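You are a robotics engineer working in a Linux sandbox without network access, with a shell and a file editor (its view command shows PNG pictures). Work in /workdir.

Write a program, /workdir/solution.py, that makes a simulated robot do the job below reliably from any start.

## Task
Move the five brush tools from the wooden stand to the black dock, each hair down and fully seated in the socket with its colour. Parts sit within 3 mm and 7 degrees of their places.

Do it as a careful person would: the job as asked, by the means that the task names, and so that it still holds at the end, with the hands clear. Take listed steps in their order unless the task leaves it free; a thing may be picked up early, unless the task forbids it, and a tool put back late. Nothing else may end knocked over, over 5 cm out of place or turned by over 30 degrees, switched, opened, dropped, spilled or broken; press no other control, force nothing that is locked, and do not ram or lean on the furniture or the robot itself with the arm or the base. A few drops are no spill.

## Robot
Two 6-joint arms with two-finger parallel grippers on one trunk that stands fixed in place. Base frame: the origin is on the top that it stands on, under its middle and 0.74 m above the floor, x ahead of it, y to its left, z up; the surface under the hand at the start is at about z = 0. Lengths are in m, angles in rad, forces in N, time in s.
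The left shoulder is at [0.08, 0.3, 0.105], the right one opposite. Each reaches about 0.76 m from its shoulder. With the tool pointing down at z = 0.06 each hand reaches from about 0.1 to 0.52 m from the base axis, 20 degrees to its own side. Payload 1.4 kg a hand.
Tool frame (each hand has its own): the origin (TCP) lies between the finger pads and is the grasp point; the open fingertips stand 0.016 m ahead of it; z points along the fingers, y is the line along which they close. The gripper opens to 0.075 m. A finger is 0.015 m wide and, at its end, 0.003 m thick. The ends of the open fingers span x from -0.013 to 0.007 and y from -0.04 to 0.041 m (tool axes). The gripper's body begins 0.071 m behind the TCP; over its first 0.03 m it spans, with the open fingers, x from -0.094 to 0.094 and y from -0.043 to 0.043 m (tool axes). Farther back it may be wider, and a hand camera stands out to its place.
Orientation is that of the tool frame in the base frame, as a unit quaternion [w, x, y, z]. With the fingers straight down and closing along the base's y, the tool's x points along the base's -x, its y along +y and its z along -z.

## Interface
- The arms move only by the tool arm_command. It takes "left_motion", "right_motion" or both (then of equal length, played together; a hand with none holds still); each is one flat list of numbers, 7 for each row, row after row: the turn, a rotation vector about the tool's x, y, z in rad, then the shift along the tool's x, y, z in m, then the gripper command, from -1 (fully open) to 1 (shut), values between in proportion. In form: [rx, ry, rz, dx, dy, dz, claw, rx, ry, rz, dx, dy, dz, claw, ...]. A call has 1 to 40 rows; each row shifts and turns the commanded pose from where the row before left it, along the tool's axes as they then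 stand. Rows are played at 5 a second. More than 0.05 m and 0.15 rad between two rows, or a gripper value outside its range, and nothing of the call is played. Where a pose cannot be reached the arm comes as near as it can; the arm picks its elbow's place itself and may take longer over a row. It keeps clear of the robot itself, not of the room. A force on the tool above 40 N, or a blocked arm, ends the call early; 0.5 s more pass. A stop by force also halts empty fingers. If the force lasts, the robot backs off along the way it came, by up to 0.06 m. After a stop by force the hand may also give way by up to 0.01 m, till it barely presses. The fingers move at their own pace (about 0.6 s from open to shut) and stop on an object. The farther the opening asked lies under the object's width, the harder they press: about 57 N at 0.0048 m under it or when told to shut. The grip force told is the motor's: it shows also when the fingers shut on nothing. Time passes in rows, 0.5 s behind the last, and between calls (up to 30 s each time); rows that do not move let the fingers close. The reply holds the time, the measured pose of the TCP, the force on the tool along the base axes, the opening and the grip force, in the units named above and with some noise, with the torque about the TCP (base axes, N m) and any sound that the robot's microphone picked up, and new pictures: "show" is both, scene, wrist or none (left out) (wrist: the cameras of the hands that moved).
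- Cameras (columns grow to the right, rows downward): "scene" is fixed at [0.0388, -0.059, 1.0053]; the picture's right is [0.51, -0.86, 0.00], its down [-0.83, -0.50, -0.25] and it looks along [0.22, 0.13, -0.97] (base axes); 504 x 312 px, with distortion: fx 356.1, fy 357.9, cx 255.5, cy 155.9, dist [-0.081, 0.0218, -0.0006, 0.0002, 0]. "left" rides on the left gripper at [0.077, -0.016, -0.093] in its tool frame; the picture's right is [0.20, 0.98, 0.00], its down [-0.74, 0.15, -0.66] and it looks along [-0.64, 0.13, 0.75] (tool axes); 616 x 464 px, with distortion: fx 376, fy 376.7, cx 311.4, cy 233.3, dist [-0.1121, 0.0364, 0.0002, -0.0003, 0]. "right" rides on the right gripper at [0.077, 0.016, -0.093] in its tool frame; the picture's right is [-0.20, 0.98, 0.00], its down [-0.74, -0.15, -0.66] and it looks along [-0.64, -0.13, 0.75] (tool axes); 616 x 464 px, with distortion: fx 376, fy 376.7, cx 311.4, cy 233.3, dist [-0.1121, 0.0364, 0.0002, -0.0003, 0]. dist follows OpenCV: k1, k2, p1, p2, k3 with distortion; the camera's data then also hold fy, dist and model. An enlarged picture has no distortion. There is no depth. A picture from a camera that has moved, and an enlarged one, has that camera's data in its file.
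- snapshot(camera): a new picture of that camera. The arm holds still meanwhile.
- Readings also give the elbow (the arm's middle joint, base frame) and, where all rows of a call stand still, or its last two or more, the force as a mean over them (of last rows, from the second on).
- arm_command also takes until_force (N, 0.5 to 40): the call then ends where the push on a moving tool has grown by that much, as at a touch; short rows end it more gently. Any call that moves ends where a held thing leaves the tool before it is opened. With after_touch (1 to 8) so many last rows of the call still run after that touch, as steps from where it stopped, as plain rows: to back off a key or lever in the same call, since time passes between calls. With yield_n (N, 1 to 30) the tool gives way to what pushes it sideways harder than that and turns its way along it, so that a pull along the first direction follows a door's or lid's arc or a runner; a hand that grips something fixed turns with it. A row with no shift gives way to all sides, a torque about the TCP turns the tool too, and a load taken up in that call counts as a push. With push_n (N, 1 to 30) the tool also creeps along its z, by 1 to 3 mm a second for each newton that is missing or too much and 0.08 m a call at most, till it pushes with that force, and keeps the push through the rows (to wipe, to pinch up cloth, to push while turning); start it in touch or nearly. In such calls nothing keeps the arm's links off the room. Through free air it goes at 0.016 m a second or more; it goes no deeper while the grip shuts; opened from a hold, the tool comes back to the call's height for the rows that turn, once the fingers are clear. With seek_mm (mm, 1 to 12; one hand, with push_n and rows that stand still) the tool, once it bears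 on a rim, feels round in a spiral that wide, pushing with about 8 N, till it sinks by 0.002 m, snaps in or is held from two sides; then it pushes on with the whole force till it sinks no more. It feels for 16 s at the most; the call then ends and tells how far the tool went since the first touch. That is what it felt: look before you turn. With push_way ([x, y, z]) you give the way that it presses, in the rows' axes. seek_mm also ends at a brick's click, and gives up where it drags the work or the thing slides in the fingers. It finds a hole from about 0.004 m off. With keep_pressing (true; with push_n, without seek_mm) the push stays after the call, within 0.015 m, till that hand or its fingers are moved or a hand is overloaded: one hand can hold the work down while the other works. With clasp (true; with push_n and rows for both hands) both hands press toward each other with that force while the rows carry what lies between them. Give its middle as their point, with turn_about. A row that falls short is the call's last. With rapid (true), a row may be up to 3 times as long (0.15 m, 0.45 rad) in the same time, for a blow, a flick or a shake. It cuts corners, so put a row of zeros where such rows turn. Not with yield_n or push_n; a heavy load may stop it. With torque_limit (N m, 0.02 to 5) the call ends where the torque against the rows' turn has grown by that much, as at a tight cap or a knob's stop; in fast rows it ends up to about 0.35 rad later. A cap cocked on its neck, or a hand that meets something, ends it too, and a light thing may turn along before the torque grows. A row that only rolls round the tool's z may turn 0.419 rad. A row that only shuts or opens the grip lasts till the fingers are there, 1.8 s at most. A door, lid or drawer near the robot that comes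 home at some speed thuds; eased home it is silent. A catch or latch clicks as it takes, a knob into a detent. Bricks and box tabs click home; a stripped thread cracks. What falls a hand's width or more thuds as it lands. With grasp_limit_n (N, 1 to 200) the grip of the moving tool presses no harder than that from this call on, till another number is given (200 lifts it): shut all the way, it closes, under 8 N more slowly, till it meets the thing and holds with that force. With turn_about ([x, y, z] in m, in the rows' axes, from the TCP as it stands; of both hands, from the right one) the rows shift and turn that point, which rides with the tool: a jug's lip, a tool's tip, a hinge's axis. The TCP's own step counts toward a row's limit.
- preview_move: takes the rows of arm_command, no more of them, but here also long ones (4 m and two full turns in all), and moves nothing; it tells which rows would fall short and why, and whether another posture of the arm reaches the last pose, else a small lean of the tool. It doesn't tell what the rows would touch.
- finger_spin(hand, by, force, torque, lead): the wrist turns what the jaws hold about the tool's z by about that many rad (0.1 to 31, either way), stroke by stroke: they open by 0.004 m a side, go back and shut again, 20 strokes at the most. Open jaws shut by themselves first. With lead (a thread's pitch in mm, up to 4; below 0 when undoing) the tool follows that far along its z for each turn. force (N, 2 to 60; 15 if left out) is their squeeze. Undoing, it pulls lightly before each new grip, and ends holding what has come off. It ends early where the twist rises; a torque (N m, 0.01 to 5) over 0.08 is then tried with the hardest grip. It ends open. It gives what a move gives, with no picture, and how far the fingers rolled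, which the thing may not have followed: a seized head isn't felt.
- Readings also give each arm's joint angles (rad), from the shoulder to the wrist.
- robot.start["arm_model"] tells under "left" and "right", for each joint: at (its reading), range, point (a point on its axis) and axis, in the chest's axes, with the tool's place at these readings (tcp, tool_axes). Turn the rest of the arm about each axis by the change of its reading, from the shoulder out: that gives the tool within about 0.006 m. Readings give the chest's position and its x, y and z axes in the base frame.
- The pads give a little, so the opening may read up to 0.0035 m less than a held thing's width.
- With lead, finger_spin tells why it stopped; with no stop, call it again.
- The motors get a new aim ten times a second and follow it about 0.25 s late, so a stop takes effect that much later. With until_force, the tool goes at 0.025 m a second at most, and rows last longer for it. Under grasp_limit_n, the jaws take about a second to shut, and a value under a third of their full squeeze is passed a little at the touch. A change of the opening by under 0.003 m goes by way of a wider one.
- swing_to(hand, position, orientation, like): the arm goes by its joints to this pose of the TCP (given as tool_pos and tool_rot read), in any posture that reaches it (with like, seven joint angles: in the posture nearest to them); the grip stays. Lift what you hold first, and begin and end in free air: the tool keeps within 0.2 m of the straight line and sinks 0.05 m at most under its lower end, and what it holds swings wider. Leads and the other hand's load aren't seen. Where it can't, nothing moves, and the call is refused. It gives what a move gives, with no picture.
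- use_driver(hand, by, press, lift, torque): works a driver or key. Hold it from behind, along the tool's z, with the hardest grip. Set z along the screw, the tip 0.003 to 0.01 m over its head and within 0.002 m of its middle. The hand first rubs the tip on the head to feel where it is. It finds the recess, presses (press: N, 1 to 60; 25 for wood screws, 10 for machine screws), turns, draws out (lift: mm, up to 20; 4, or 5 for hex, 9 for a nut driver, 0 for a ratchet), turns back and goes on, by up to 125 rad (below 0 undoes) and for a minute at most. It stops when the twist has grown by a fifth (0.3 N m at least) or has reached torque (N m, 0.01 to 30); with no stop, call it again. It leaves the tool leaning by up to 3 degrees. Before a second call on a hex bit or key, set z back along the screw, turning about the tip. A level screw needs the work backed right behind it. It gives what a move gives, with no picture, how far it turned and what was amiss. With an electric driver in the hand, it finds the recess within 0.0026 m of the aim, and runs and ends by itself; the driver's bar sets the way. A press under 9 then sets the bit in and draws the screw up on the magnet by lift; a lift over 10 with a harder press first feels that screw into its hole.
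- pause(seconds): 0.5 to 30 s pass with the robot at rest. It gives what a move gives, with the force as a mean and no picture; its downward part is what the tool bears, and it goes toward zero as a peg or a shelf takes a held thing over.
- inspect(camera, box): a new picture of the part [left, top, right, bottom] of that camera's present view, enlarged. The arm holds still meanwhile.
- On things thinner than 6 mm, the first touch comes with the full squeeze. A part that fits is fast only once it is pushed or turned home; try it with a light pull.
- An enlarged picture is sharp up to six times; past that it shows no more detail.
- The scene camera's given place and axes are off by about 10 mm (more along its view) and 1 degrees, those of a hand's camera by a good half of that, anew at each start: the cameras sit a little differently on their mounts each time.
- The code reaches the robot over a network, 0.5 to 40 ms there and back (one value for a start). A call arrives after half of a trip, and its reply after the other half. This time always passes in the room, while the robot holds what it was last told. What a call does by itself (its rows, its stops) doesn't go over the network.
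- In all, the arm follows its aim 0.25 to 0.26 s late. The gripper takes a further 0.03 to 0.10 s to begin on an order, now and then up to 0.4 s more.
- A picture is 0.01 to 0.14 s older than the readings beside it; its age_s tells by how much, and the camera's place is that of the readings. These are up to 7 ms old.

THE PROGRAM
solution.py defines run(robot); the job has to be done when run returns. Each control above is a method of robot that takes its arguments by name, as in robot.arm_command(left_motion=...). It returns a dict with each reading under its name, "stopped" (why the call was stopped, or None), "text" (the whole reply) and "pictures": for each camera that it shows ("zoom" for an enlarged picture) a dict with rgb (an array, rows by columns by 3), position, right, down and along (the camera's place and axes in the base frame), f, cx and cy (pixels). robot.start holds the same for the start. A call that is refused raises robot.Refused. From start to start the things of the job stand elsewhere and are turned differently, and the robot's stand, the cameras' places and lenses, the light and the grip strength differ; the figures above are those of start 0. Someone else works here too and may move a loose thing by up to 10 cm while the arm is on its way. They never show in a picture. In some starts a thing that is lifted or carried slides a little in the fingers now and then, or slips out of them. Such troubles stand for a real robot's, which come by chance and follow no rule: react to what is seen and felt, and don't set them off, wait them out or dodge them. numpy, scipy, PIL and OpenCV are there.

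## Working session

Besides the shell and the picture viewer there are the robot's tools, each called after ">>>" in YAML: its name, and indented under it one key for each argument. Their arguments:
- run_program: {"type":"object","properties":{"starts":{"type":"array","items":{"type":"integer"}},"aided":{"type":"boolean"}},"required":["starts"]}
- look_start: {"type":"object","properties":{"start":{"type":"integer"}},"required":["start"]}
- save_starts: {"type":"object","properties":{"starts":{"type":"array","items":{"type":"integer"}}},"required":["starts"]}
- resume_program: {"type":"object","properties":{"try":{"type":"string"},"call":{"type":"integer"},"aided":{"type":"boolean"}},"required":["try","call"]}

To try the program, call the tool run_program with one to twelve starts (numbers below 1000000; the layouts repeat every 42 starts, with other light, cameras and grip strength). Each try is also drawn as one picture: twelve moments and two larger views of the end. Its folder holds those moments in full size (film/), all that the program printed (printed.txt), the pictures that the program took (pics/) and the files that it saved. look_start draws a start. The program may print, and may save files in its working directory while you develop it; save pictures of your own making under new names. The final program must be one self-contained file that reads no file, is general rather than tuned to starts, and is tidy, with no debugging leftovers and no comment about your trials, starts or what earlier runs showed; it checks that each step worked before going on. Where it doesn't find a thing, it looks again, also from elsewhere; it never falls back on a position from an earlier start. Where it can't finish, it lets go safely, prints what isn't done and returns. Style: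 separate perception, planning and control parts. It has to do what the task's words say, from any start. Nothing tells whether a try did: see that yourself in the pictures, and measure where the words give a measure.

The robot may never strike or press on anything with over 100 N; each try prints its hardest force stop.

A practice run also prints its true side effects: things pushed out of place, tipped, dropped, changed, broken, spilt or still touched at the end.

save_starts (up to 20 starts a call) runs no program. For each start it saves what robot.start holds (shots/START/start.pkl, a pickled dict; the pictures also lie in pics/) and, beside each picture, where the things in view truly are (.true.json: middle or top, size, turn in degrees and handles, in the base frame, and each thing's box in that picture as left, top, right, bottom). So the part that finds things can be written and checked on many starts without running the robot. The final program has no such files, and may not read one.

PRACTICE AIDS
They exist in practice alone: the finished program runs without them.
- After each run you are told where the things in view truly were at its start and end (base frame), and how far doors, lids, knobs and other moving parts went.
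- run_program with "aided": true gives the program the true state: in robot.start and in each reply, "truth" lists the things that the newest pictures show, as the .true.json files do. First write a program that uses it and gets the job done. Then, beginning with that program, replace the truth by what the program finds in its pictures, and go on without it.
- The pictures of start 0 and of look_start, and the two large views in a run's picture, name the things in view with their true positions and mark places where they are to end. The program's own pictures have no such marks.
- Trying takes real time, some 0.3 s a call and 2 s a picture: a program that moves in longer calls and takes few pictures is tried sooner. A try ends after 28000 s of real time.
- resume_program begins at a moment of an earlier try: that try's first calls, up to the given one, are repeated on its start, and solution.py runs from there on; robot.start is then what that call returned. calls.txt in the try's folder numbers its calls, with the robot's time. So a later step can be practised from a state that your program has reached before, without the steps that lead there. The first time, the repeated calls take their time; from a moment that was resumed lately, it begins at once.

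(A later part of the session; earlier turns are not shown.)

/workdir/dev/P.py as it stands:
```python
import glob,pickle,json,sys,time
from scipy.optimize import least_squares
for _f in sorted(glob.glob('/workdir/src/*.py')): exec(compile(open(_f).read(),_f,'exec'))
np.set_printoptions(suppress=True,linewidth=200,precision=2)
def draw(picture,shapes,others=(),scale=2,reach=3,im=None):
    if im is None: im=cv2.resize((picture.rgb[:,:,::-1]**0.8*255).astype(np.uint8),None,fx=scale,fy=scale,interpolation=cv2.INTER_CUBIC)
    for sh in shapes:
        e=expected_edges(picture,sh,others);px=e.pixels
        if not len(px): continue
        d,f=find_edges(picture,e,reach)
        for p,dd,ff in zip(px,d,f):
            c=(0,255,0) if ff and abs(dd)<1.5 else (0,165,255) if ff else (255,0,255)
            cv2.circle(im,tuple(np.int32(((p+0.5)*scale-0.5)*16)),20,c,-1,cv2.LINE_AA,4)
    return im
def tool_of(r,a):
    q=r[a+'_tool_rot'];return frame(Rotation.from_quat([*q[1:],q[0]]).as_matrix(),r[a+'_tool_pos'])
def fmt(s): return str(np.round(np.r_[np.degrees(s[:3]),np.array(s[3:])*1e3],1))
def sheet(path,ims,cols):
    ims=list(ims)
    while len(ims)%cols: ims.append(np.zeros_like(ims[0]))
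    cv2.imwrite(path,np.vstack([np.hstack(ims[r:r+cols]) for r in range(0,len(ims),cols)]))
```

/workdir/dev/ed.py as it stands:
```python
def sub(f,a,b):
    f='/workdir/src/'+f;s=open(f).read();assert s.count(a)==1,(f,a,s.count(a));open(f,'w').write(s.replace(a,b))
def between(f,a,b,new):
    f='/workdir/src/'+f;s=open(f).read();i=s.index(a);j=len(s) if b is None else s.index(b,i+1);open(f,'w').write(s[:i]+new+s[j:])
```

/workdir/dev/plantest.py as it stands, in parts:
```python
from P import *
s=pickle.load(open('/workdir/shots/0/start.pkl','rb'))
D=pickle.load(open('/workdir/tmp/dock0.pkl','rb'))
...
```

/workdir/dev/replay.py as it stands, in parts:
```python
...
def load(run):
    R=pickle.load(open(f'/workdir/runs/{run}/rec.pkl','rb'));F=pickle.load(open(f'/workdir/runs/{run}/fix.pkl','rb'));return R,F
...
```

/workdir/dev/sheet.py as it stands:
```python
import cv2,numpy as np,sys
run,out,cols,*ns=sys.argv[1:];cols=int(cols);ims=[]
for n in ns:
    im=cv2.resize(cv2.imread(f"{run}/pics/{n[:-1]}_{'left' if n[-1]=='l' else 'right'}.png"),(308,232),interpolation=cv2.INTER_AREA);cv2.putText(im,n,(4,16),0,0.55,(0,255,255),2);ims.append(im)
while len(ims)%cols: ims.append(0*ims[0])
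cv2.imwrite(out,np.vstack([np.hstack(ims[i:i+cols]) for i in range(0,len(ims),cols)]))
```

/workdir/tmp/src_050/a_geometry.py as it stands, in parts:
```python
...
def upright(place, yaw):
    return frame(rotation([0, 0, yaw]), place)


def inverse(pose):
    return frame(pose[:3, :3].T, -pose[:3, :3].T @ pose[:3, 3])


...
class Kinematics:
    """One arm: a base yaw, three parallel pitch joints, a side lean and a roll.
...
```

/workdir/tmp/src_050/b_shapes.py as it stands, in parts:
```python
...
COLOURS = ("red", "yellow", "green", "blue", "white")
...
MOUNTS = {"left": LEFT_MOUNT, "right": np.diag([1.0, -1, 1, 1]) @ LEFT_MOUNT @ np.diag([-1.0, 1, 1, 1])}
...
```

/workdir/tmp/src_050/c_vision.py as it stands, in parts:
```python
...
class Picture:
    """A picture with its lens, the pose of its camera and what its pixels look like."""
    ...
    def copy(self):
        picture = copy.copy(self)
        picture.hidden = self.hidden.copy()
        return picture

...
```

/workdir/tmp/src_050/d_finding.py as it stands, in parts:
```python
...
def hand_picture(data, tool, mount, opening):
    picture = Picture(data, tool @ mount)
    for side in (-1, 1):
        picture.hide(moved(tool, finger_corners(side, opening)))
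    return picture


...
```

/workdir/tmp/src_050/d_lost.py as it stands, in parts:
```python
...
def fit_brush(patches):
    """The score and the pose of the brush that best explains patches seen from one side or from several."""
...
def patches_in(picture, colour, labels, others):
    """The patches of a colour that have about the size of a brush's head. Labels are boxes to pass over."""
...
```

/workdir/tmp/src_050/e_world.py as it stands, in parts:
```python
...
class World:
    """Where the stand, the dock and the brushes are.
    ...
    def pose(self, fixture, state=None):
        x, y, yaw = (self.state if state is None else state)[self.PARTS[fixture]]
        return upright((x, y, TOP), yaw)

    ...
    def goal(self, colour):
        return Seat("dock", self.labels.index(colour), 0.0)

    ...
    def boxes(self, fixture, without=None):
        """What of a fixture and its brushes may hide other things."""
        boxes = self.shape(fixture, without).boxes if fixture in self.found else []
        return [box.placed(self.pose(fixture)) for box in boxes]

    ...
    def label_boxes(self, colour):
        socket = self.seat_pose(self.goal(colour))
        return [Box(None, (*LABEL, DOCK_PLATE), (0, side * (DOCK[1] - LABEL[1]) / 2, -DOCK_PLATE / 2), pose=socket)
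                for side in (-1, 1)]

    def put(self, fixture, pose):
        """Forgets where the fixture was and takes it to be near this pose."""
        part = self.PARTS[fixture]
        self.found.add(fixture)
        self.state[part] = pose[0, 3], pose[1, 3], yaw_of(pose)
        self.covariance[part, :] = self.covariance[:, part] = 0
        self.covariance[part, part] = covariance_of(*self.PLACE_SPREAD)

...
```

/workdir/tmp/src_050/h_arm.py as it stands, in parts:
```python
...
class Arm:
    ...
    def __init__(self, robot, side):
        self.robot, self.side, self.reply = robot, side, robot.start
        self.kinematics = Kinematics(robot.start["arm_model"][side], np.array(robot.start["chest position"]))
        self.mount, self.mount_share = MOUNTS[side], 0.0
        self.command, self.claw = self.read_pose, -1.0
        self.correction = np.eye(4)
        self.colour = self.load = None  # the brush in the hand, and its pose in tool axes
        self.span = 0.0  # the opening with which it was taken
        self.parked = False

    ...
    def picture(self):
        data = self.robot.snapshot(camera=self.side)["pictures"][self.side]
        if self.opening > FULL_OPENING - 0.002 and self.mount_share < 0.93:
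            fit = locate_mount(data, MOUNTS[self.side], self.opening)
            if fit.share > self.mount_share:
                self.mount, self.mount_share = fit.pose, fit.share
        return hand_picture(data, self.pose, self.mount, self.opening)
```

```bash
cd /workdir; python dev/sheet.py runs/050_start3003 tmp/s.png 4 170r 174r 197r 200r 202r 204r 208r 212r 214r 235r 237r 240r 242r 246r 248r 250r; cat src/c_vision.py
```

```text
# ---------------------------------------------------------------- perception: pictures and fitting

def ramp(value, zero, one):
    return np.clip((value - zero) / (one - zero), 0, 1)


def surface_maps(rgb):
    """For each kind of surface, how much each pixel looks like it, from 0 to 1."""
    hue, sat, val = cv2.split(cv2.cvtColor(rgb, cv2.COLOR_RGB2HSV))

    def within(middle, width, fade):
        return ramp(np.abs((hue - middle + 180) % 360 - 180), width + fade, width)

    level = np.clip(np.percentile(val, 80) / 0.7, 0.7, 1.25)
    lit, bluish = ramp(val, 0.09, 0.15), within(210, 30, 20)
    white = ramp(sat + 0.2 * bluish, 0.38, 0.28) * ramp(val / level, 0.38, 0.5)
    dark = ramp(val / level, 0.45, 0.33) * ramp(sat * val, 0.12, 0.07)
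    wood = within(30, 9, 5) * ramp(sat, 0.26, 0.36) * ramp(sat, 0.85, 0.72) * ramp(val, 0.12, 0.2)
    vivid = [within(0, 11, 6) * ramp(sat, 0.42, 0.55) * lit,
             within(51, 11, 4) * ramp(sat + ramp(hue, 42, 50) * 0.2, 0.55, 0.68) * lit,
             within(120, 35, 20) * ramp(sat, 0.22, 0.34) * lit,
             within(228, 12, 6) * ramp(sat + ramp(hue, 215, 224) * 0.1, 0.42, 0.54) * lit]
    paint = np.max([*vivid, 0.5 * white], axis=0)
    return dict(zip(SURFACES, np.float32([*vivid, white, paint, wood, 1 - wood, dark, np.full_like(val, 0.5)])))


def sampled(image, pixels):
    """Values of the image at a two-dimensional array of pixels; zero outside it."""
    return cv2.remap(image, pixels.astype(np.float32), None, cv2.INTER_LINEAR)


class Picture:
    """A picture with its lens, the pose of its camera and what its pixels look like."""

    def __init__(self, data, pose=None):
        self.rgb = cv2.GaussianBlur(np.float32(data["rgb"]) / 255, (0, 0), 0.8)
        self.size = np.array(self.rgb.shape[1::-1])
        self.focal = np.array([data["f"], data.get("fy", data["f"])])
        self.centre = np.array([data["cx"], data["cy"]])
        self.dist = data.get("dist", np.zeros(5))
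        if pose is None:
            axes = np.array([data["right"], data["down"], data["along"]]).T
            pose = frame(Rotation.from_matrix(axes).as_matrix(), data["position"])
        self.pose = pose
        self.maps = surface_maps(self.rgb)
        self.hidden = np.zeros(self.rgb.shape[:2], np.uint8)

    @property
    def eye(self):
        return self.pose[:3, 3]

    def bending(self, flat):
        square = (flat ** 2).sum(axis=-1, keepdims=True)
        return 1 + self.dist[0] * square + self.dist[1] * square ** 2

    def project(self, points):
        seen = moved(inverse(self.pose), points)
        flat = np.clip(seen[..., :2] / np.maximum(seen[..., 2:], 1e-3), -3, 3)
        return np.where(seen[..., 2:] > 0.01, self.centre + self.focal * flat * self.bending(flat), -1e4)

    def rays(self, pixels):
        """Unit vectors from the eye through the pixels."""
        flat = bent = (pixels - self.centre) / self.focal
        for _ in range(5):
            flat = bent / self.bending(flat)
        rays = np.c_[flat, np.ones(len(flat))] @ self.pose[:3, :3].T
        return rays / np.linalg.norm(rays, axis=1, keepdims=True)

    def frames(self, pixels, border):
        return ((pixels > border) & (pixels < self.size - 1 - border)).all(axis=-1)

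    def shows(self, pixels):
        """Which pixels lie in the picture and are not behind the hand's own fingers."""
        column, row = np.moveaxis(np.clip(pixels, 0, self.size - 1).astype(int), -1, 0)
        return self.frames(pixels, 4) & (self.hidden[row, column] == 0)

    def hide(self, points):
        hull = cv2.convexHull(np.int32(self.project(points)))
        cv2.fillConvexPoly(self.hidden, hull, 1)
        cv2.polylines(self.hidden, [hull], True, 1, 7)

    def copy(self):
        picture = copy.copy(self)
        picture.hidden = self.hidden.copy()
        return picture

    def endings(self, surface, blur):
        """For each pixel, a vector of about unit length at most along which the surface ends there.

        Any surface ends wherever the colour changes from one row to the next.
        """
        if surface == "any":
            change = np.linalg.norm(np.gradient(cv2.blur(self.rgb, (3, 1)), axis=0), axis=2)
            slopes = np.dstack([0 * change, change / (cv2.dilate(change, np.ones((11, 1))) + 0.025) / 2])
        else:
            slopes = -np.dstack(np.gradient(self.maps[surface])[::-1])
        slopes[self.hidden > 0] = 0
        return cv2.GaussianBlur(slopes, (0, 0), blur) * math.sqrt(2 * math.pi * (1 + blur ** 2))

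    def likeness_at(self, surface, points, others=()):
        """How much those of the points that are in view look like the surface."""
        pixels = self.project(points)
        clear = self.shows(pixels)
        for box in others:
            clear &= box.entry(self.eye, points) > 0.975
        return sampled(self.maps[surface], pixels[None, clear]).mean() if clear.any() else 0.0


# A thing's pose as a picture shows it, with the share and the number of its edge points that agree.
Fit = namedtuple("Fit", "pose share count")
# Points along edges: in space, in the picture, the way out of the surface there, and what each counts.
Edges = namedtuple("Edges", "points pixels normals surfaces weights")


def even_steps(picture, start, end):
    """Shares of a line's length that lie a few pixels apart in the picture, and that length in pixels."""
    near, far = np.linalg.norm([start - picture.eye, end - picture.eye], axis=1)
    angle = math.acos(np.clip((start - picture.eye) @ (end - picture.eye) / (near * far), -1, 1 - 1e-12))
    count = max(2, int(angle * picture.focal[0] / 5))
    sines = np.sin(angle * np.arange(1, count + 1) / (count + 1))
    return near * sines / (near * sines + far * sines[::-1]), angle * picture.focal[0]


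def expected_edges(picture, shape, others, border=None):
    """Those edges of a placed shape that the picture should show, or with border, nearly show."""
    rows = []
    for start, end, outward, surface in shape.edges(picture.eye):
        shares, length = even_steps(picture, start, end)
        weight = 1.0 if surface == "any" else min(1.0, length / 30) * max(1.0, length / 100)
        rows += [(*(start + share * (end - start)), *(end - start), *outward, SURFACES.index(surface), weight / len(shares))
                 for share in shares]
    rows = np.array(rows).reshape(-1, 11)
    pixels = picture.project(rows[:, :3])
    rows = rows[picture.shows(pixels) if border is None else picture.frames(pixels, -border)]
    for box in shape.boxes + list(others):
        entry = box.entry(picture.eye, rows[:, :3] + 0.001 * rows[:, 6:9])
        alike = rows[:, 9] == SURFACES.index(box.surface) if box.surface else False
        rows = rows[(entry > 0.975) & ~(alike & np.isfinite(entry))]
    points, along, outward = rows[:, :3], rows[:, 3:6], rows[:, 6:9]
    pixels = picture.project(points)
    tangents = picture.project(points + 0.01 * along) - pixels
    normals = tangents[:, ::-1] * (1, -1) / (np.linalg.norm(tangents, axis=1, keepdims=True) + 1e-12)
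    normals *= np.sign(((picture.project(points + 0.001 * outward) - pixels) * normals).sum(axis=1))[:, None]
    return Edges(points, pixels, normals, rows[:, 9].astype(int), rows[:, 10])


def find_edges(picture, edges, reach):
    """How far along each normal the surface really ends, and whether an end was found at all."""
    _, pixels, normals, surfaces, _ = edges
    steps = np.arange(-reach - 4, reach + 4.01, 0.5)
    track = pixels[:, None] + steps[:, None] * normals[:, None]
    colour, like = sampled(picture.rgb, track), np.zeros(track.shape[:2], np.float32)
    for surface in set(surfaces):
        like[surfaces == surface] = sampled(picture.maps[SURFACES[surface]], track[surfaces == surface])
    like = cv2.blur(like, (4, 1))
    change = np.zeros_like(like)
    change[:, 1:-1] = np.linalg.norm(colour[:, 2:] - colour[:, :-2], axis=2)
    peak = (change[:, 8:-8] >= change[:, 7:-9]) & (change[:, 8:-8] >= change[:, 9:-7])
    inside, outside = like[:, 3:-13], like[:, 14:-2]
    score = peak * inside * (1 - 0.85 * outside) * ramp(change[:, 8:-8], 0.008, 0.06)
    score *= picture.shows(track[:, 8:-8]) * np.exp(-0.7 * (steps[8:-8] / reach) ** 2)
    best, index = score.argmax(axis=1) + 8, np.arange(len(score))[:, None]
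    window = best[:, None] + np.arange(-3, 4)
    weights = change[index, window] ** 3 + 1e-12
    return (weights * steps[window]).sum(axis=1) / weights.sum(axis=1), score.max(axis=1) > 0.12


def covariance_of(*spreads):
    return np.diag(np.square(spreads))


def fit_pose(picture, shape, guess, doubt, reaches, pivot=None, others=(), start=None):
    """Moves a shape from the guess, or from start, until its edges lie on those of the picture.

    doubt is the covariance of the guess: turns about the pivot's axes, then shifts along them.
    """
    pivot = guess if pivot is None else pivot
    local, stiffness = inverse(pivot) @ guess, np.linalg.inv(doubt)
    step = np.zeros(6) if start is None else offset(pivot, start @ inverse(local))
    for reach in reaches:
        now = nudged(pivot, step)
        edges = expected_edges(picture, shape.placed(now @ local), others)
        if len(edges.points) < 12:
            return Fit(guess, 0.0, 0)
        distances, found = find_edges(picture, edges, reach)
        trials = [moved(nudged(pivot, step + 1e-5 * unit) @ inverse(now), edges.points) for unit in np.eye(6)]
        slopes = ((picture.project(np.array(trials)) - edges.pixels) * edges.normals).sum(axis=2).T / 1e-5
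        change = np.zeros(6)
        for width in np.geomspace(reach, max(0.7, reach / 5), 5):
            weights = found * edges.weights / (1 + ((distances - slopes @ change) / width) ** 2) ** 2 / (0.7 * width)
            change = np.linalg.solve(slopes.T @ (weights[:, None] * slopes) + stiffness,
                                     slopes.T @ (weights * distances) - stiffness @ step)
        step += change
    agree = found & (np.abs(distances - slopes @ change) < 1.5)
    return Fit(nudged(pivot, step) @ local, np.average(agree, weights=edges.weights), int(agree.sum()))


def search_pose(picture, shape, guess, doubt, blur, pivot, others=()):
    """Narrows a swarm of poses around the guess down to that at which the shape's edges show best."""
    edges = expected_edges(picture, shape.placed(guess), others, border=10 * blur)
    thinning = 1 + len(edges.points) // 250
    points, _, normals, surfaces, weights = (column[::thinning] for column in edges)
    points, pulls = moved(inverse(pivot), points), normals * weights[:, None] * thinning
    random, spread = np.random.default_rng(0), np.linalg.cholesky(doubt)
    swarm = random.normal(size=(6000, 6))
    for share, survivors in ((1.0, 200), (0.6, 60), (0.35, 20), (0.25, 10), (0.2, 5)):
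        steps = swarm @ spread.T
        places = points @ Rotation.from_rotvec(steps[:, :3]).as_matrix().transpose(0, 2, 1) + steps[:, None, 3:]
        pixels = picture.project(moved(pivot, places))
        scores = -0.1 * (swarm ** 2).sum(axis=1)
        for surface in set(surfaces):
            own = surfaces == surface
            scores += np.einsum("nmi,mi->n", sampled(picture.endings(SURFACES[surface], blur * share), pixels[:, own]),
                                pulls[own])
        best = swarm[np.argsort(-scores)[:survivors]]
        swarm = np.vstack([best, np.repeat(best, 1800 // survivors, axis=0) + random.normal(size=(1800, 6)) * 0.2 * share])
    return nudged(pivot, spread @ best[0]) @ inverse(pivot) @ guess


def search_table(picture, shape, yaws, step=0.003):
    """The upright pose at the fixtures' height, anywhere before the robot, that the picture shows best."""
    border = round(0.17 / step)
    xs, ys = np.arange(-0.05, 0.67, step), np.arange(-0.62, 0.62, step)
    planes = {}
    for point, surface in shape.spots:
        if (surface, point[2]) not in planes:
            places = np.stack(np.meshgrid(xs, ys, TOP + point[2], indexing="ij"), axis=-1)[:, :, 0]
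            planes[surface, point[2]] = sampled(picture.maps[surface], picture.project(places))
    best = (0.0, np.eye(4))
    for yaw in yaws:
        found, rot = {}, rotation([0, 0, yaw])
        for point, surface in shape.spots:
            row, column = border + np.rint(rot @ point / step)[:2].astype(int)
            found.setdefault(surface, []).append(
                planes[surface, point[2]][row:row + len(xs) - 2 * border, column:column + len(ys) - 2 * border])
        scores = np.prod([sum(values) / len(values) for values in found.values()], axis=0)
        row, column = np.unravel_index(scores.argmax(), scores.shape)
        if scores.max() > best[0]:
            best = scores.max(), upright((xs[border + row], ys[border + column], TOP), yaw)
    return best
```

View /workdir/tmp/s.png

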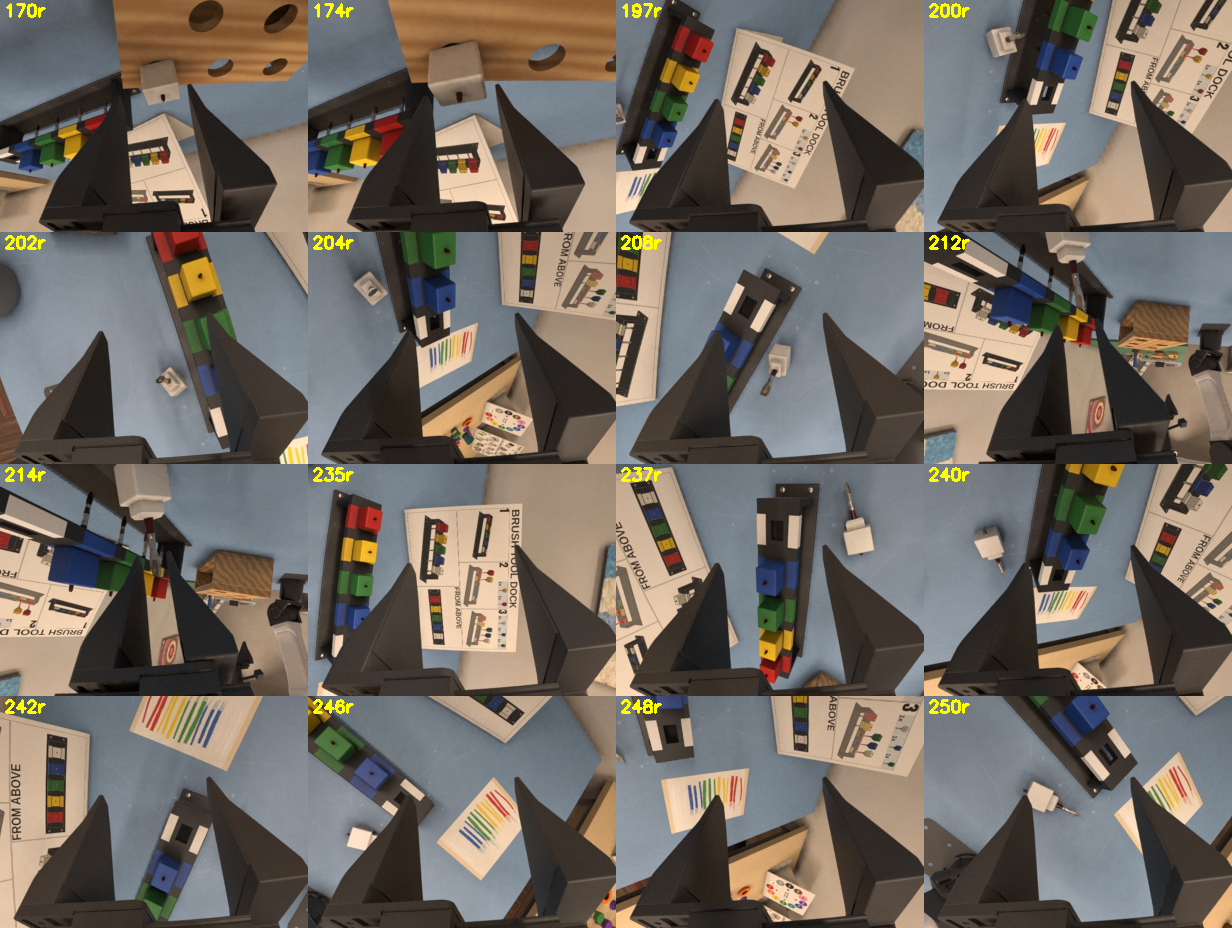

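```bash
cd /workdir/dev; grep -n "def hand_picture" -A16 ../src/*.py | cut -d- -f3- | head -30; cat > t_tmp.py <<'E'
from P import *
run='/workdir/runs/050_start3003/pics/'
s=pickle.load(open('/workdir/shots/0/start.pkl','rb'))
K={a:Kinematics(s['arm_model'][a],np.array(s['chest position'])) for a in('left','right')}
w=World(K);w.labels=list(COLOURS);w.put('stand',upright((0.238,0.137,0),np.radians(-115)));w.put('dock',upright((0.325,-0.19,0),-np.pi/2))
for c in COLOURS[:4]: w.seats[c]=w.goal(c)
others=w.boxes('stand')+w.boxes('dock')
ims=[]
for n in (237,240,246,250,252,255):
    d=json.load(open(run+'%d_right.json'%n));d['rgb']=cv2.imread(run+'%d_right.png'%n)[:,:,::-1].copy()
    p=Picture(d);tool=p.pose@inverse(MOUNTS['right']);p=hand_picture(d,tool,MOUNTS['right'],0.075)
    ps=patches_in(p,'white',w.label_boxes('white'),others)
    print(n,[(round(float(r[0]),2),np.round(r[1][:3,3],3).tolist()) for r in (fit_brush([q]) for q in ps)])
    ims.append(np.hstack([d['rgb'][:,:,::-1],cv2.cvtColor(np.uint8(p.maps['white']*255),cv2.COLOR_GRAY2BGR)])[::2,::2])
sheet('/workdir/tmp/s.png',ims,2)
E
python t_tmp.py
```

```text
../src/d_finding.py:21:def hand_picture(data, tool, mount, opening):
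    picture = Picture(data, tool @ mount)
    for side in (-1, 1):
        picture.hide(moved(tool, finger_corners(side, opening)))
    return picture


def is_sure(fit, share):
    return fit.share >= share and fit.count >= 15


def locate_fixture(picture, shape, guess, others, doubt=None, pivot=None):
    """A fixture near the guess. Where its edges do not simply fall into place, they are searched for.

    Without a doubt given, the guess is one from this picture, which tells least about the distance.
    """
    if doubt is None:
237 [(0.86, [0.626, -0.367, 0.019]), (1.0, [0.448, -0.09, 0.048])]
240 [(0.57, [0.52, -0.114, 0.045]), (1.03, [0.499, -0.33, 0.052]), (0.55, [0.299, -0.323, 0.127])]
246 [(0.29, [0.508, -0.31, 0.119]), (0.75, [0.612, -0.345, 0.028])]
250 [(1.04, [0.498, -0.347, 0.062]), (0.39, [0.332, -0.356, 0.134]), (1.05, [0.011, -0.27, 0.072])]
252 [(0.66, [0.156, -0.226, 0.127]), (1.0, [0.308, -0.326, 0.052]), (0.84, [0.239, -0.32, 0.125])]
255 [(0.99, [0.419, -0.406, 0.122]), (0.97, [0.636, -0.361, 0.029]), (1.04, [0.521, -0.314, 0.116])]
```

View /workdir/tmp/s.png

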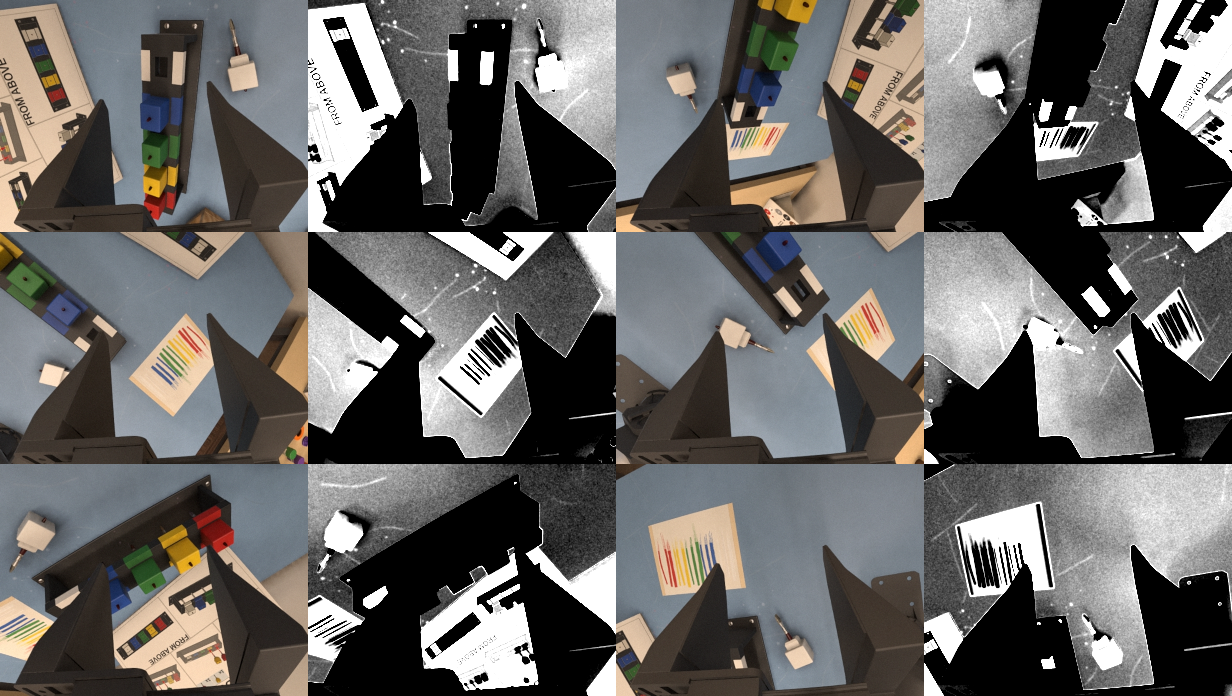

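```bash
cd /workdir/dev; ls ../runs | wc -l; du -sh ../runs; cat > t_cast.py <<'E'
from P import *
import os
def chroma(px): 
    m=px.reshape(-1,3).mean(0)+1e-6;return np.log(m[2]/m[0]),np.log(m[1]/np.sqrt(m[0]*m[2])),m.max()
runs=sorted(glob.glob('/workdir/runs/03[7-9]_*')+glob.glob('/workdir/runs/040_*')+glob.glob('/workdir/runs/050_*'))
out=[]
for r in runs:
  for side in('left','right'):
    fs=sorted(glob.glob(r+'/pics/*_%s.png'%side))[:24];G=[];T=[];W=[]
    for f in fs:
        im=cv2.imread(f)[:,:,::-1].astype(np.float32)/255
        G.append(chroma(im[452:462,200:420]))
        sm=cv2.resize(im,None,fx=.25,fy=.25,interpolation=cv2.INTER_AREA).reshape(-1,3)
        br=np.log((sm[:,2]+.01)/(sm[:,0]+.01));v=sm.max(1)
        t=sm[(br>G[-1][0]+0.2)&(br<G[-1][0]+0.9)&(v>0.3)]
        if len(t)>2500: T.append(np.median(np.log(t[:,2]/t[:,0])))
        w_=sm[(v>np.percentile(v,97))]
        W.append(np.median(np.log((w_[:,2]+.01)/(w_[:,0]+.01))))
    G=np.array(G)
    if len(G)>3: out.append((np.median(G[:,0]),os.path.basename(r),side,G[:,0].std(),np.median(G[:,1]),G[:,1].std(),np.median(G[:,2]),np.median(T) if T else np.nan,np.median(W)))
out.sort()
for o in out[:12]+out[12:-8:6]+out[-8:]: print('%.2f %s %s sd %.2f | g %.2f sd %.2f | v %.2f | table %.2f bright %.2f'%o)
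A=np.array([[o[0],o[7],o[8]] for o in out]);A=A[np.isfinite(A).all(1)];print(np.corrcoef(A.T),np.polyfit(A[:,0],A[:,1],1),np.polyfit(A[:,0],A[:,2],1),A.std(0),A.mean(0))
E
python t_cast.py
```

```text
187
11G	../runs
-0.35 038_start1020 left sd 0.16 | g 0.02 sd 0.01 | v 0.45 | table 0.14 bright -0.28
-0.30 050_start3007 left sd 0.18 | g 0.04 sd 0.01 | v 0.38 | table 0.26 bright -0.20
-0.26 050_start3003 right sd 0.07 | g -0.01 sd 0.01 | v 0.15 | table 0.15 bright -0.30
-0.25 050_start3004 left sd 0.18 | g 0.04 sd 0.01 | v 0.44 | table 0.31 bright -0.12
-0.24 040_start77003 right sd 0.11 | g 0.04 sd 0.01 | v 0.52 | table 0.22 bright -0.19
-0.23 050_start3008 right sd 0.04 | g 0.00 sd 0.01 | v 0.08 | table 0.24 bright -0.22
-0.22 039_start2048 right sd 0.12 | g 0.04 sd 0.02 | v 0.45 | table 0.24 bright -0.17
-0.22 050_start3012 right sd 0.07 | g 0.05 sd 0.01 | v 0.38 | table 0.26 bright -0.22
-0.21 050_start3010 right sd 0.08 | g 0.03 sd 0.01 | v 0.41 | table 0.27 bright -0.20
-0.20 038_start1016 left sd 0.06 | g -0.03 sd 0.01 | v 0.12 | table 0.18 bright -0.26
-0.19 037_start539 right sd 0.03 | g -0.01 sd 0.00 | v 0.18 | table 0.25 bright -0.20
-0.19 037_start535 right sd 0.09 | g 0.03 sd 0.01 | v 0.41 | table 0.22 bright -0.21
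-0.18 040_start2052 right sd 0.05 | g 0.03 sd 0.01 | v 0.19 | table 0.28 bright -0.19
-0.15 040_start2057 right sd 0.08 | g -0.00 sd 0.01 | v 0.43 | table 0.32 bright -0.12
-0.13 050_start3010 left sd 0.10 | g 0.02 sd 0.01 | v 0.13 | table 0.26 bright -0.20
-0.11 050_start3006 left sd 0.05 | g 0.01 sd 0.01 | v 0.15 | table 0.28 bright -0.18
-0.09 038_start1023 left sd 0.02 | g -0.00 sd 0.00 | v 0.17 | table 0.33 bright -0.14
-0.08 037_start521 right sd 0.08 | g -0.00 sd 0.01 | v 0.23 | table 0.31 bright -0.16
-0.06 040_start123456 right sd 0.05 | g -0.00 sd 0.01 | v 0.20 | table 0.30 bright -0.11
-0.04 040_start2050 right sd 0.12 | g 0.02 sd 0.02 | v 0.26 | table 0.35 bright -0.05
-0.02 039_start2038 right sd 0.07 | g -0.00 sd 0.01 | v 0.20 | table 0.32 bright -0.13
-0.01 038_start1009 right sd 0.04 | g -0.01 sd 0.01 | v 0.12 | table 0.36 bright -0.11
0.01 040_start250019 right sd 0.10 | g 0.02 sd 0.01 | v 0.22 | table 0.30 bright -0.10
0.02 039_start2046 left sd 0.08 | g 0.02 sd 0.01 | v 0.11 | table 0.32 bright -0.10
0.04 050_start3002 left sd 0.07 | g 0.03 sd 0.01 | v 0.12 | table 0.37 bright -0.09
0.06 038_start1026 right sd 0.04 | g -0.02 sd 0.01 | v 0.14 | table 0.38 bright -0.02
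0.09 037_start532 right sd 0.07 | g 0.01 sd 0.01 | v 0.20 | table 0.41 bright -0.02
0.09 039_start2018 right sd 0.07 | g 0.01 sd 0.01 | v 0.12 | table 0.41 bright -0.01
0.09 039_start2043 left sd 0.07 | g -0.02 sd 0.01 | v 0.10 | table 0.42 bright -0.08
0.16 040_start77003 left sd 0.21 | g 0.02 sd 0.02 | v 0.66 | table 0.20 bright -0.20
0.16 037_start542 right sd 0.10 | g -0.01 sd 0.01 | v 0.13 | table 0.45 bright -0.01
0.17 037_start528 right sd 0.12 | g -0.01 sd 0.01 | v 0.15 | table 0.45 bright -0.03
0.23 040_start2055 left sd 0.12 | g -0.02 sd 0.00 | v 0.44 | table 0.38 bright -0.10
0.27 050_start3011 right sd 0.10 | g -0.01 sd 0.01 | v 0.15 | table 0.44 bright -0.01
[[1.   0.74 0.71]
 [0.74 1.   0.88]
 [0.71 0.88 1.  ]] [0.44 0.34] [ 0.4  -0.11] [0.11 0.06 0.06] [-0.05  0.32 -0.13]
```

```bash
cd /workdir/dev; cat > t_cast.py <<'E'
from P import *
import os
def tint(rgb):
    small=cv2.resize(np.float32(rgb)/255,None,fx=.25,fy=.25,interpolation=cv2.INTER_AREA).reshape(-1,3)+0.01
    logs=np.log(small);table=(logs[:,2]-logs[:,0]>0.03)&(logs[:,2]-logs[:,0]<0.6)&(small.max(1)>0.3)
    m=np.median(logs[table]-logs[table].mean(1,keepdims=True),axis=0) if table.any() else np.zeros(3)
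    return m,table.mean()
runs=sorted(glob.glob('/workdir/runs/03[7-9]_*')+glob.glob('/workdir/runs/040_*')+glob.glob('/workdir/runs/050_*'))
out=[];ims=[]
for r in runs:
  for side in('left','right'):
    fs=sorted(glob.glob(r+'/pics/*_%s.png'%side))[:24]
    T=[tint(cv2.imread(f)[:,:,::-1]) for f in fs];rest=[t[0] for t in T[1:] if t[1]>0.15]
    if len(rest)>2:
        m=np.median(rest,axis=0);out.append((T[0][0][2]-T[0][0][0],m[2]-m[0],T[0][0][1],m[1],T[0][1],np.std([x[2]-x[0] for x in rest]),os.path.basename(r),side,fs[0]))
out.sort()
for o in out[:6]+out[-4:]: print('start %.2f later %.2f | g %.3f %.3f | share %.2f sd %.2f %s %s'%o[:8]);ims.append(cv2.imread(o[8])[::2,::2])
A=np.array([o[:6] for o in out]);print(A.mean(0),A.std(0),A.min(0),A.max(0));print('diff',(A[:,1]-A[:,0]).std(),(A[:,1]-A[:,0]).min(),(A[:,1]-A[:,0]).max(),(A[:,3]-A[:,2]).std())
sheet('/workdir/tmp/s.png',ims,5)
E
python t_cast.py
```

```text
start 0.15 later 0.15 | g 0.004 0.003 | share 0.41 sd 0.01 050_start3003 right
start 0.17 later 0.14 | g 0.006 0.005 | share 0.56 sd 0.01 038_start1020 left
start 0.19 later 0.17 | g -0.004 -0.007 | share 0.59 sd 0.01 038_start1016 left
start 0.19 later 0.18 | g 0.018 0.016 | share 0.46 sd 0.01 040_start77003 left
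start 0.21 later 0.22 | g 0.020 0.020 | share 0.29 sd 0.02 037_start511 right
start 0.22 later 0.22 | g 0.001 -0.001 | share 0.53 sd 0.01 038_start1020 right
start 0.43 later 0.43 | g 0.005 0.006 | share 0.52 sd 0.03 037_start528 right
start 0.44 later 0.44 | g 0.010 0.010 | share 0.55 sd 0.01 050_start3011 right
start 0.45 later 0.44 | g 0.007 0.007 | share 0.43 sd 0.02 037_start542 right
start 0.45 later 0.45 | g 0.013 0.011 | share 0.48 sd 0.01 037_start542 left
[0.32 0.31 0.01 0.01 0.49 0.02] [0.06 0.06 0.01 0.01 0.11 0.01] [ 0.15  0.14 -0.02 -0.02  0.14  0.  ] [0.45 0.45 0.03 0.03 0.73 0.03]
diff 0.011960474883083208 -0.0442771315574646 0.023134499788284302 0.0014891300629813324
```

View /workdir/tmp/s.png

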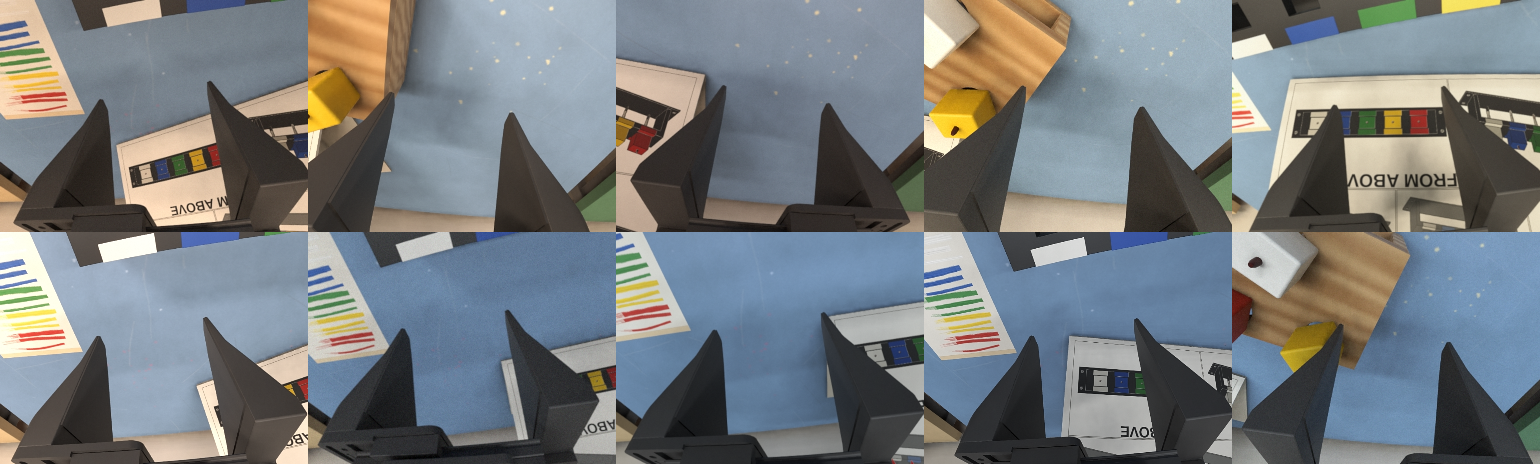

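```bash
cd /workdir/dev; cat > /tmp/e.py <<'E'
from ed import *
sub('c_vision.py','''def ramp(value, zero, one):
    return np.clip((value - zero) / (one - zero), 0, 1)

''','''TABLE_TINT = np.array([-0.18, 0.01, 0.17])  # logarithms of the pale blue table's red, green and blue, less their mean


def ramp(value, zero, one):
    return np.clip((value - zero) / (one - zero), 0, 1)


def colour_gains(rgb):
    """Factors for red, green and blue that take a camera's colour cast out, from a picture with the table in it."""
    pixels = cv2.resize(np.float32(rgb), None, fx=0.25, fy=0.25, interpolation=cv2.INTER_AREA).reshape(-1, 3) + 2
    tints = np.log(pixels) - np.log(pixels).mean(axis=1, keepdims=True)
    table = (np.abs(tints - TABLE_TINT).max(axis=1) < 0.16) & (pixels.max(axis=1) > 75)
    return np.exp(TABLE_TINT - np.median(tints[table], axis=0)) if table.mean() > 0.05 else np.ones(3)

''')
sub('h_arm.py','''        self.mount, self.mount_share = MOUNTS[side], 0.0
''','''        self.mount, self.mount_share = MOUNTS[side], 0.0
        self.gains = colour_gains(robot.start["pictures"][side]["rgb"])
''')
sub('h_arm.py','''        data = self.robot.snapshot(camera=self.side)["pictures"][self.side]
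''','''        data = self.robot.snapshot(camera=self.side)["pictures"][self.side]
        data = {**data, "rgb": data["rgb"] * self.gains}
''')
E
python - < /tmp/e.py; head -8 ../src/c_vision.py; cat ../src/d_finding.py; cat > t_tmp2.py <<'E'
from P import *
import os
for r in sorted(glob.glob('/workdir/runs/0[2-4]*/fix.pkl')):
    r=os.path.dirname(r)
    g=[np.log(colour_gains(cv2.imread(r+'/pics/000_%s.png'%s)[:,:,::-1])) if os.path.exists(r+'/pics/000_%s.png'%s) else np.zeros(3) for s in('left','right')]
    print(os.path.basename(r),*['%.2f'%(x[2]-x[0]) for x in g],end=' | ')
E
python t_tmp2.py
```

```text
# ---------------------------------------------------------------- perception: pictures and fitting

TABLE_TINT = np.array([-0.18, 0.01, 0.17])  # logarithms of the pale blue table's red, green and blue, less their mean


def ramp(value, zero, one):
    return np.clip((value - zero) / (one - zero), 0, 1)

# ---------------------------------------------------------------- perception: finding things

# How far things may be off from where they are expected: turns, then shifts.
MOUNTED = covariance_of(0.015, 0.015, 0.015, 0.005, 0.005, 0.009)
SEATED = covariance_of(0.005, 0.005, 0.15, 0.001, 0.001, 0.0005)
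ABOUT_SEATED = covariance_of(0.03, 0.03, 0.15, 0.004, 0.004, 0.003)
ASKEW = covariance_of(0.05, 0.05, 0.05, 0.001, 0.001, 0.006)
HELD = covariance_of(0.008, 0.09, 0.008, 0.004, 0.0006, 0.004)
SPOTTED = covariance_of(0.06, 0.06, 0.06, 0.008, 0.008, 0.025)


def locate_mount(data, mount, opening):
    """Where a hand's camera really sits on its gripper, told by the fingers in its picture."""
    picture = Picture(data, mount)
    fingers = fingers_shape(opening, picture.eye)
    start = search_pose(picture, fingers, np.eye(4), MOUNTED, 10, mount)
    fit = fit_pose(picture, fingers, np.eye(4), MOUNTED, (6, 4, 3, 3), mount, start=start)
    return fit._replace(pose=inverse(fit.pose) @ mount)


def hand_picture(data, tool, mount, opening):
    picture = Picture(data, tool @ mount)
    for side in (-1, 1):
        picture.hide(moved(tool, finger_corners(side, opening)))
    return picture


def is_sure(fit, share):
    return fit.share >= share and fit.count >= 15


def locate_fixture(picture, shape, guess, others, doubt=None, pivot=None):
    """A fixture near the guess. Where its edges do not simply fall into place, they are searched for.

    Without a doubt given, the guess is one from this picture, which tells least about the distance.
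    """
    if doubt is None:
        doubt, pivot = SPOTTED, frame(Rotation.align_vectors([guess[:3, 3] - picture.eye], [(0, 0, 1)])[0].as_matrix(), guess[:3, 3])
    fit = fit_pose(picture, shape, guess, doubt, (14, 10, 7, 5, 3, 3), pivot, others)
    for widening, blur in ((1, 14), (0.3, 7), (3, 20), (0.3, 9)):
        if fit.share < 0.85:
            start = search_pose(picture, shape, guess if widening >= 1 else fit.pose, doubt * widening, blur, pivot, others)
            fit = max(fit, fit_pose(picture, shape, guess, doubt, (7, 5, 3, 3), pivot, others, start), key=lambda fit: fit.share)
    return fit


def locate_block(picture, colour, guess, others, doubt):
    """A brush that sits in a hole or socket."""
    return fit_pose(picture, block_shape(colour), guess, doubt, (12, 8, 5, 3), others=others)


def locate_held(picture, colour, tool, guess, others):
    """The pose of a brush between the pads, which let it slide and turn only in their own plane."""
    shape = held_shape(colour, moved(inverse(guess), picture.eye))
    picture = picture.copy()
    picture.hidden[:] = 0
    return search_pose(picture, shape, guess, HELD, 4, tool, others)


def read_labels(picture, dock, others):
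    """The colours of the dock's sockets in their order, or None if they cannot be told."""
    spots = np.array([(x, y, 0) for x in (-0.012, 0, 0.012) for y in (-0.0215, 0.0215)])
    scores = np.array([[picture.likeness_at(colour, moved(dock, socket + spots), others) for colour in COLOURS]
                       for socket in OPENINGS["dock"]])
    rows, columns = linear_sum_assignment(-scores)
    return [COLOURS[column] for column in columns] if scores[rows, columns].min() > 0.3 else None


def read_blocks(picture, fixture, pose, colours, doubt, others):
    """Which of these brushes sit in the openings of a fixture: {colour: (index, yaw)}."""
    places = [pose @ frame(place=opening) for opening in OPENINGS[fixture]]
    spots = np.array([point for point, _ in unknown_block_shape().spots])
    scores = np.array([[picture.likeness_at(colour, moved(place, spots), others) for colour in colours] for place in places])
    filled = [(index, colours[column]) for index, column in zip(*linear_sum_assignment(-scores))
              if scores[index, column] > 0.25]
    found = {}
    for index, colour in filled:
        around = [unknown_block_shape().boxes[0].placed(places[other]) for other, _ in filled if other != index]
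        yaws = np.radians(np.arange(0, 180, 20)) if fixture == "stand" else [0.0]
        fits = [locate_block(picture, colour, places[index] @ upright((0, 0, 0), yaw), around + others, doubt) for yaw in yaws]
        fit = locate_block(picture, colour, max(fits, key=lambda fit: fit.share).pose, around + others, doubt)
        if fit.share > 0.5 and fit.count >= 8:
            found[colour] = int(index), yaw_of(inverse(pose) @ fit.pose) if fixture == "stand" else 0.0
    return found


def read_fixture(picture, fixture, bare, pose, colours, others):
    """The fixture of this bare shape near the pose, and the brushes in it: each helps to place the other."""
    for doubt in (ABOUT_SEATED, ABOUT_SEATED, SEATED):
        blocks, shape = read_blocks(picture, fixture, pose, colours, doubt, others), bare
        for colour, (index, yaw) in blocks.items():
            shape += block_shape(colour).placed(upright(OPENINGS[fixture][index], yaw))
        fit = locate_fixture(picture, shape, pose, others)
        pose = fit.pose
    return fit, blocks
020_start11 -0.04 -0.03 | 020_start3 0.10 0.09 | 024_start11 -0.04 -0.03 | 024_start18 0.10 0.10 | 024_start20 0.02 -0.02 | 024_start27 0.02 0.05 | 024_start33 0.09 0.05 | 024_start5 -0.07 0.07 | 025_start19 0.01 0.06 | 025_start21 -0.05 -0.01 | 025_start22 -0.06 -0.04 | 025_start24 -0.01 0.07 | 025_start25 0.03 0.08 | 025_start26 0.01 0.10 | 025_start28 -0.12 -0.06 | 025_start29 -0.06 0.07 | 026_start18 0.10 0.10 | 026_start30 0.08 0.08 | 026_start31 0.01 -0.04 | 026_start32 0.06 0.10 | 026_start33 0.09 0.05 | 026_start5 -0.07 0.07 | 028_start15 0.14 0.06 | 028_start34 -0.11 -0.09 | 028_start35 -0.14 -0.09 | 028_start36 -0.02 -0.02 | 028_start37 -0.01 0.05 | 028_start38 0.11 0.10 | 028_start39 0.09 0.13 | 028_start4 -0.05 0.00 | 028_start40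 0.00 -0.01 | 028_start41 0.09 0.12 | 029_start18 0.10 0.10 | 029_start19 0.01 0.06 | 029_start2 -0.03 -0.04 | 029_start22 -0.06 -0.04 | 029_start25 0.03 0.08 | 029_start27 0.02 0.05 | 029_start32 0.06 0.10 | 029_start38 0.11 0.10 | 031_start12 0.06 0.12 | 031_start19 0.01 0.06 | 031_start25 0.03 0.08 | 031_start29 -0.06 0.07 | 031_start31 0.01 -0.04 | 031_start32 0.06 0.10 | 031_start35 -0.14 -0.09 | 031_start8 0.03 0.08 | 034_start17 -0.02 0.00 | 034_start18 0.10 0.10 | 034_start19 0.01 0.06 | 034_start22 -0.06 -0.04 | 034_start32 0.06 0.10 | 034_start38 0.11 0.10 | 034_start40 0.00 -0.01 | 034_start6 0.09 0.04 | 035_start1 -0.04 -0.00 | 035_start11 -0.04 -0.03 | 035_start14 0.12 0.14 | 035_start20 0.02 -0.02 | 035_start23 -0.09 0.05 | 035_start27 0.02 0.05 | 035_start3 0.10 0.09 | 035_start9 0.01 0.07 | 036_start1 -0.04 -0.00 | 036_start2 -0.03 -0.04 | 036_start43 -0.06 0.01 | 036_start85 -0.03 0.04 | 041_start77003 0.16 0.13 | 042_start77003 0.00 0.00 | 047_start77003 0.00 0.00 | 048_start77003 0.00 0.00 | 049_start17 -0.02 0.00 | 049_start18 0.10 0.10 | 049_start19 0.01 0.06 | 049_start22 -0.06 -0.04 | 049_start33 0.09 0.05 | 049_start8 0.03 0.08 | 
```

```bash
cd /workdir/dev; cat > /tmp/e.py <<'E'
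from ed import *
between('c_vision.py','def colour_gains','def surface_maps','''def colour_gains(rgb):
    """Factors for red, green and blue that take a camera's colour cast out, from a picture with the table in it."""
    pixels = cv2.resize(np.float32(rgb), None, fx=0.25, fy=0.25, interpolation=cv2.INTER_AREA).reshape(-1, 3) + 2
    tints = np.log(pixels) - np.log(pixels).mean(axis=1, keepdims=True)
    blueness = tints[:, 2] - tints[:, 0]
    pale = (blueness < 0.65) & (pixels.max(axis=1) >= np.median(pixels))
    table = pale & (blueness > np.percentile(blueness[pale], 90) - 0.12)
    return np.exp(np.clip(TABLE_TINT - np.median(tints[table], axis=0), -0.13, 0.13))


''')
E
python - < /tmp/e.py; cat > t_tmp2.py <<'E'
from t_cast import *
d=[]
for o in out:
    g=np.log(colour_gains(cv2.imread(o[8])[:,:,::-1]));d.append((o[1]+g[2]-g[0],o[3]+g[1]-g.mean(),g.mean(),o[4]))
d=np.array(d);print('balanced',d.mean(0),d.std(0),d.min(0),d.max(0))
G=np.array([np.log(colour_gains(cv2.imread(f)[:,:,::-1])) for s in('left','right') for f in glob.glob('/workdir/shots/*/pics/000_%s.png'%s)]);print(len(G),G.min(0),G.max(0))
E
python t_tmp2.py | tail -2
sed -i "s/    p=Picture(d);tool/    d['rgb0']=d['rgb'];d['rgb']=d['rgb']*colour_gains(cv2.imread(run+'000_right.png')[:,:,::-1]);p=Picture(d);tool/; s/np.hstack(\[d\['rgb'\]\[:,:,::-1\]/np.hstack([np.uint8(np.clip(d['rgb'],0,255))[:,:,::-1]/" t_tmp.py; python t_tmp.py
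```

```text
balanced [0.34 0.01 0.   0.49] [0.01 0.   0.   0.11] [ 0.3   0.01 -0.    0.14] [0.37 0.01 0.   0.73]
100 [-0.09 -0.02 -0.07] [0.07 0.02 0.08]
237 [(0.82, [0.623, -0.371, 0.023]), (1.15, [0.23, -0.313, 0.014])]
240 [(0.54, [0.523, -0.116, 0.045]), (0.98, [0.219, -0.268, 0.045]), (1.08, [0.498, -0.326, 0.051]), (0.67, [0.322, -0.307, 0.129])]
246 [(0.48, [0.513, -0.31, 0.105]), (0.7, [0.613, -0.347, 0.021]), (1.03, [0.229, -0.291, 0.018])]
250 [(1.06, [0.493, -0.343, 0.068]), (0.63, [0.345, -0.357, 0.134]), (1.18, [0.232, -0.294, 0.014]), (1.02, [0.286, -0.366, 0.103]), (1.04, [-0.017, -0.292, 0.05])]
252 [(1.05, [0.214, -0.31, 0.014]), (1.07, [0.301, -0.317, 0.06]), (0.82, [0.24, -0.314, 0.13])]
255 [(1.02, [0.427, -0.403, 0.117]), (1.11, [0.236, -0.315, 0.014]), (0.95, [0.613, -0.369, 0.042]), (1.03, [0.672, -0.279, 0.035])]
```

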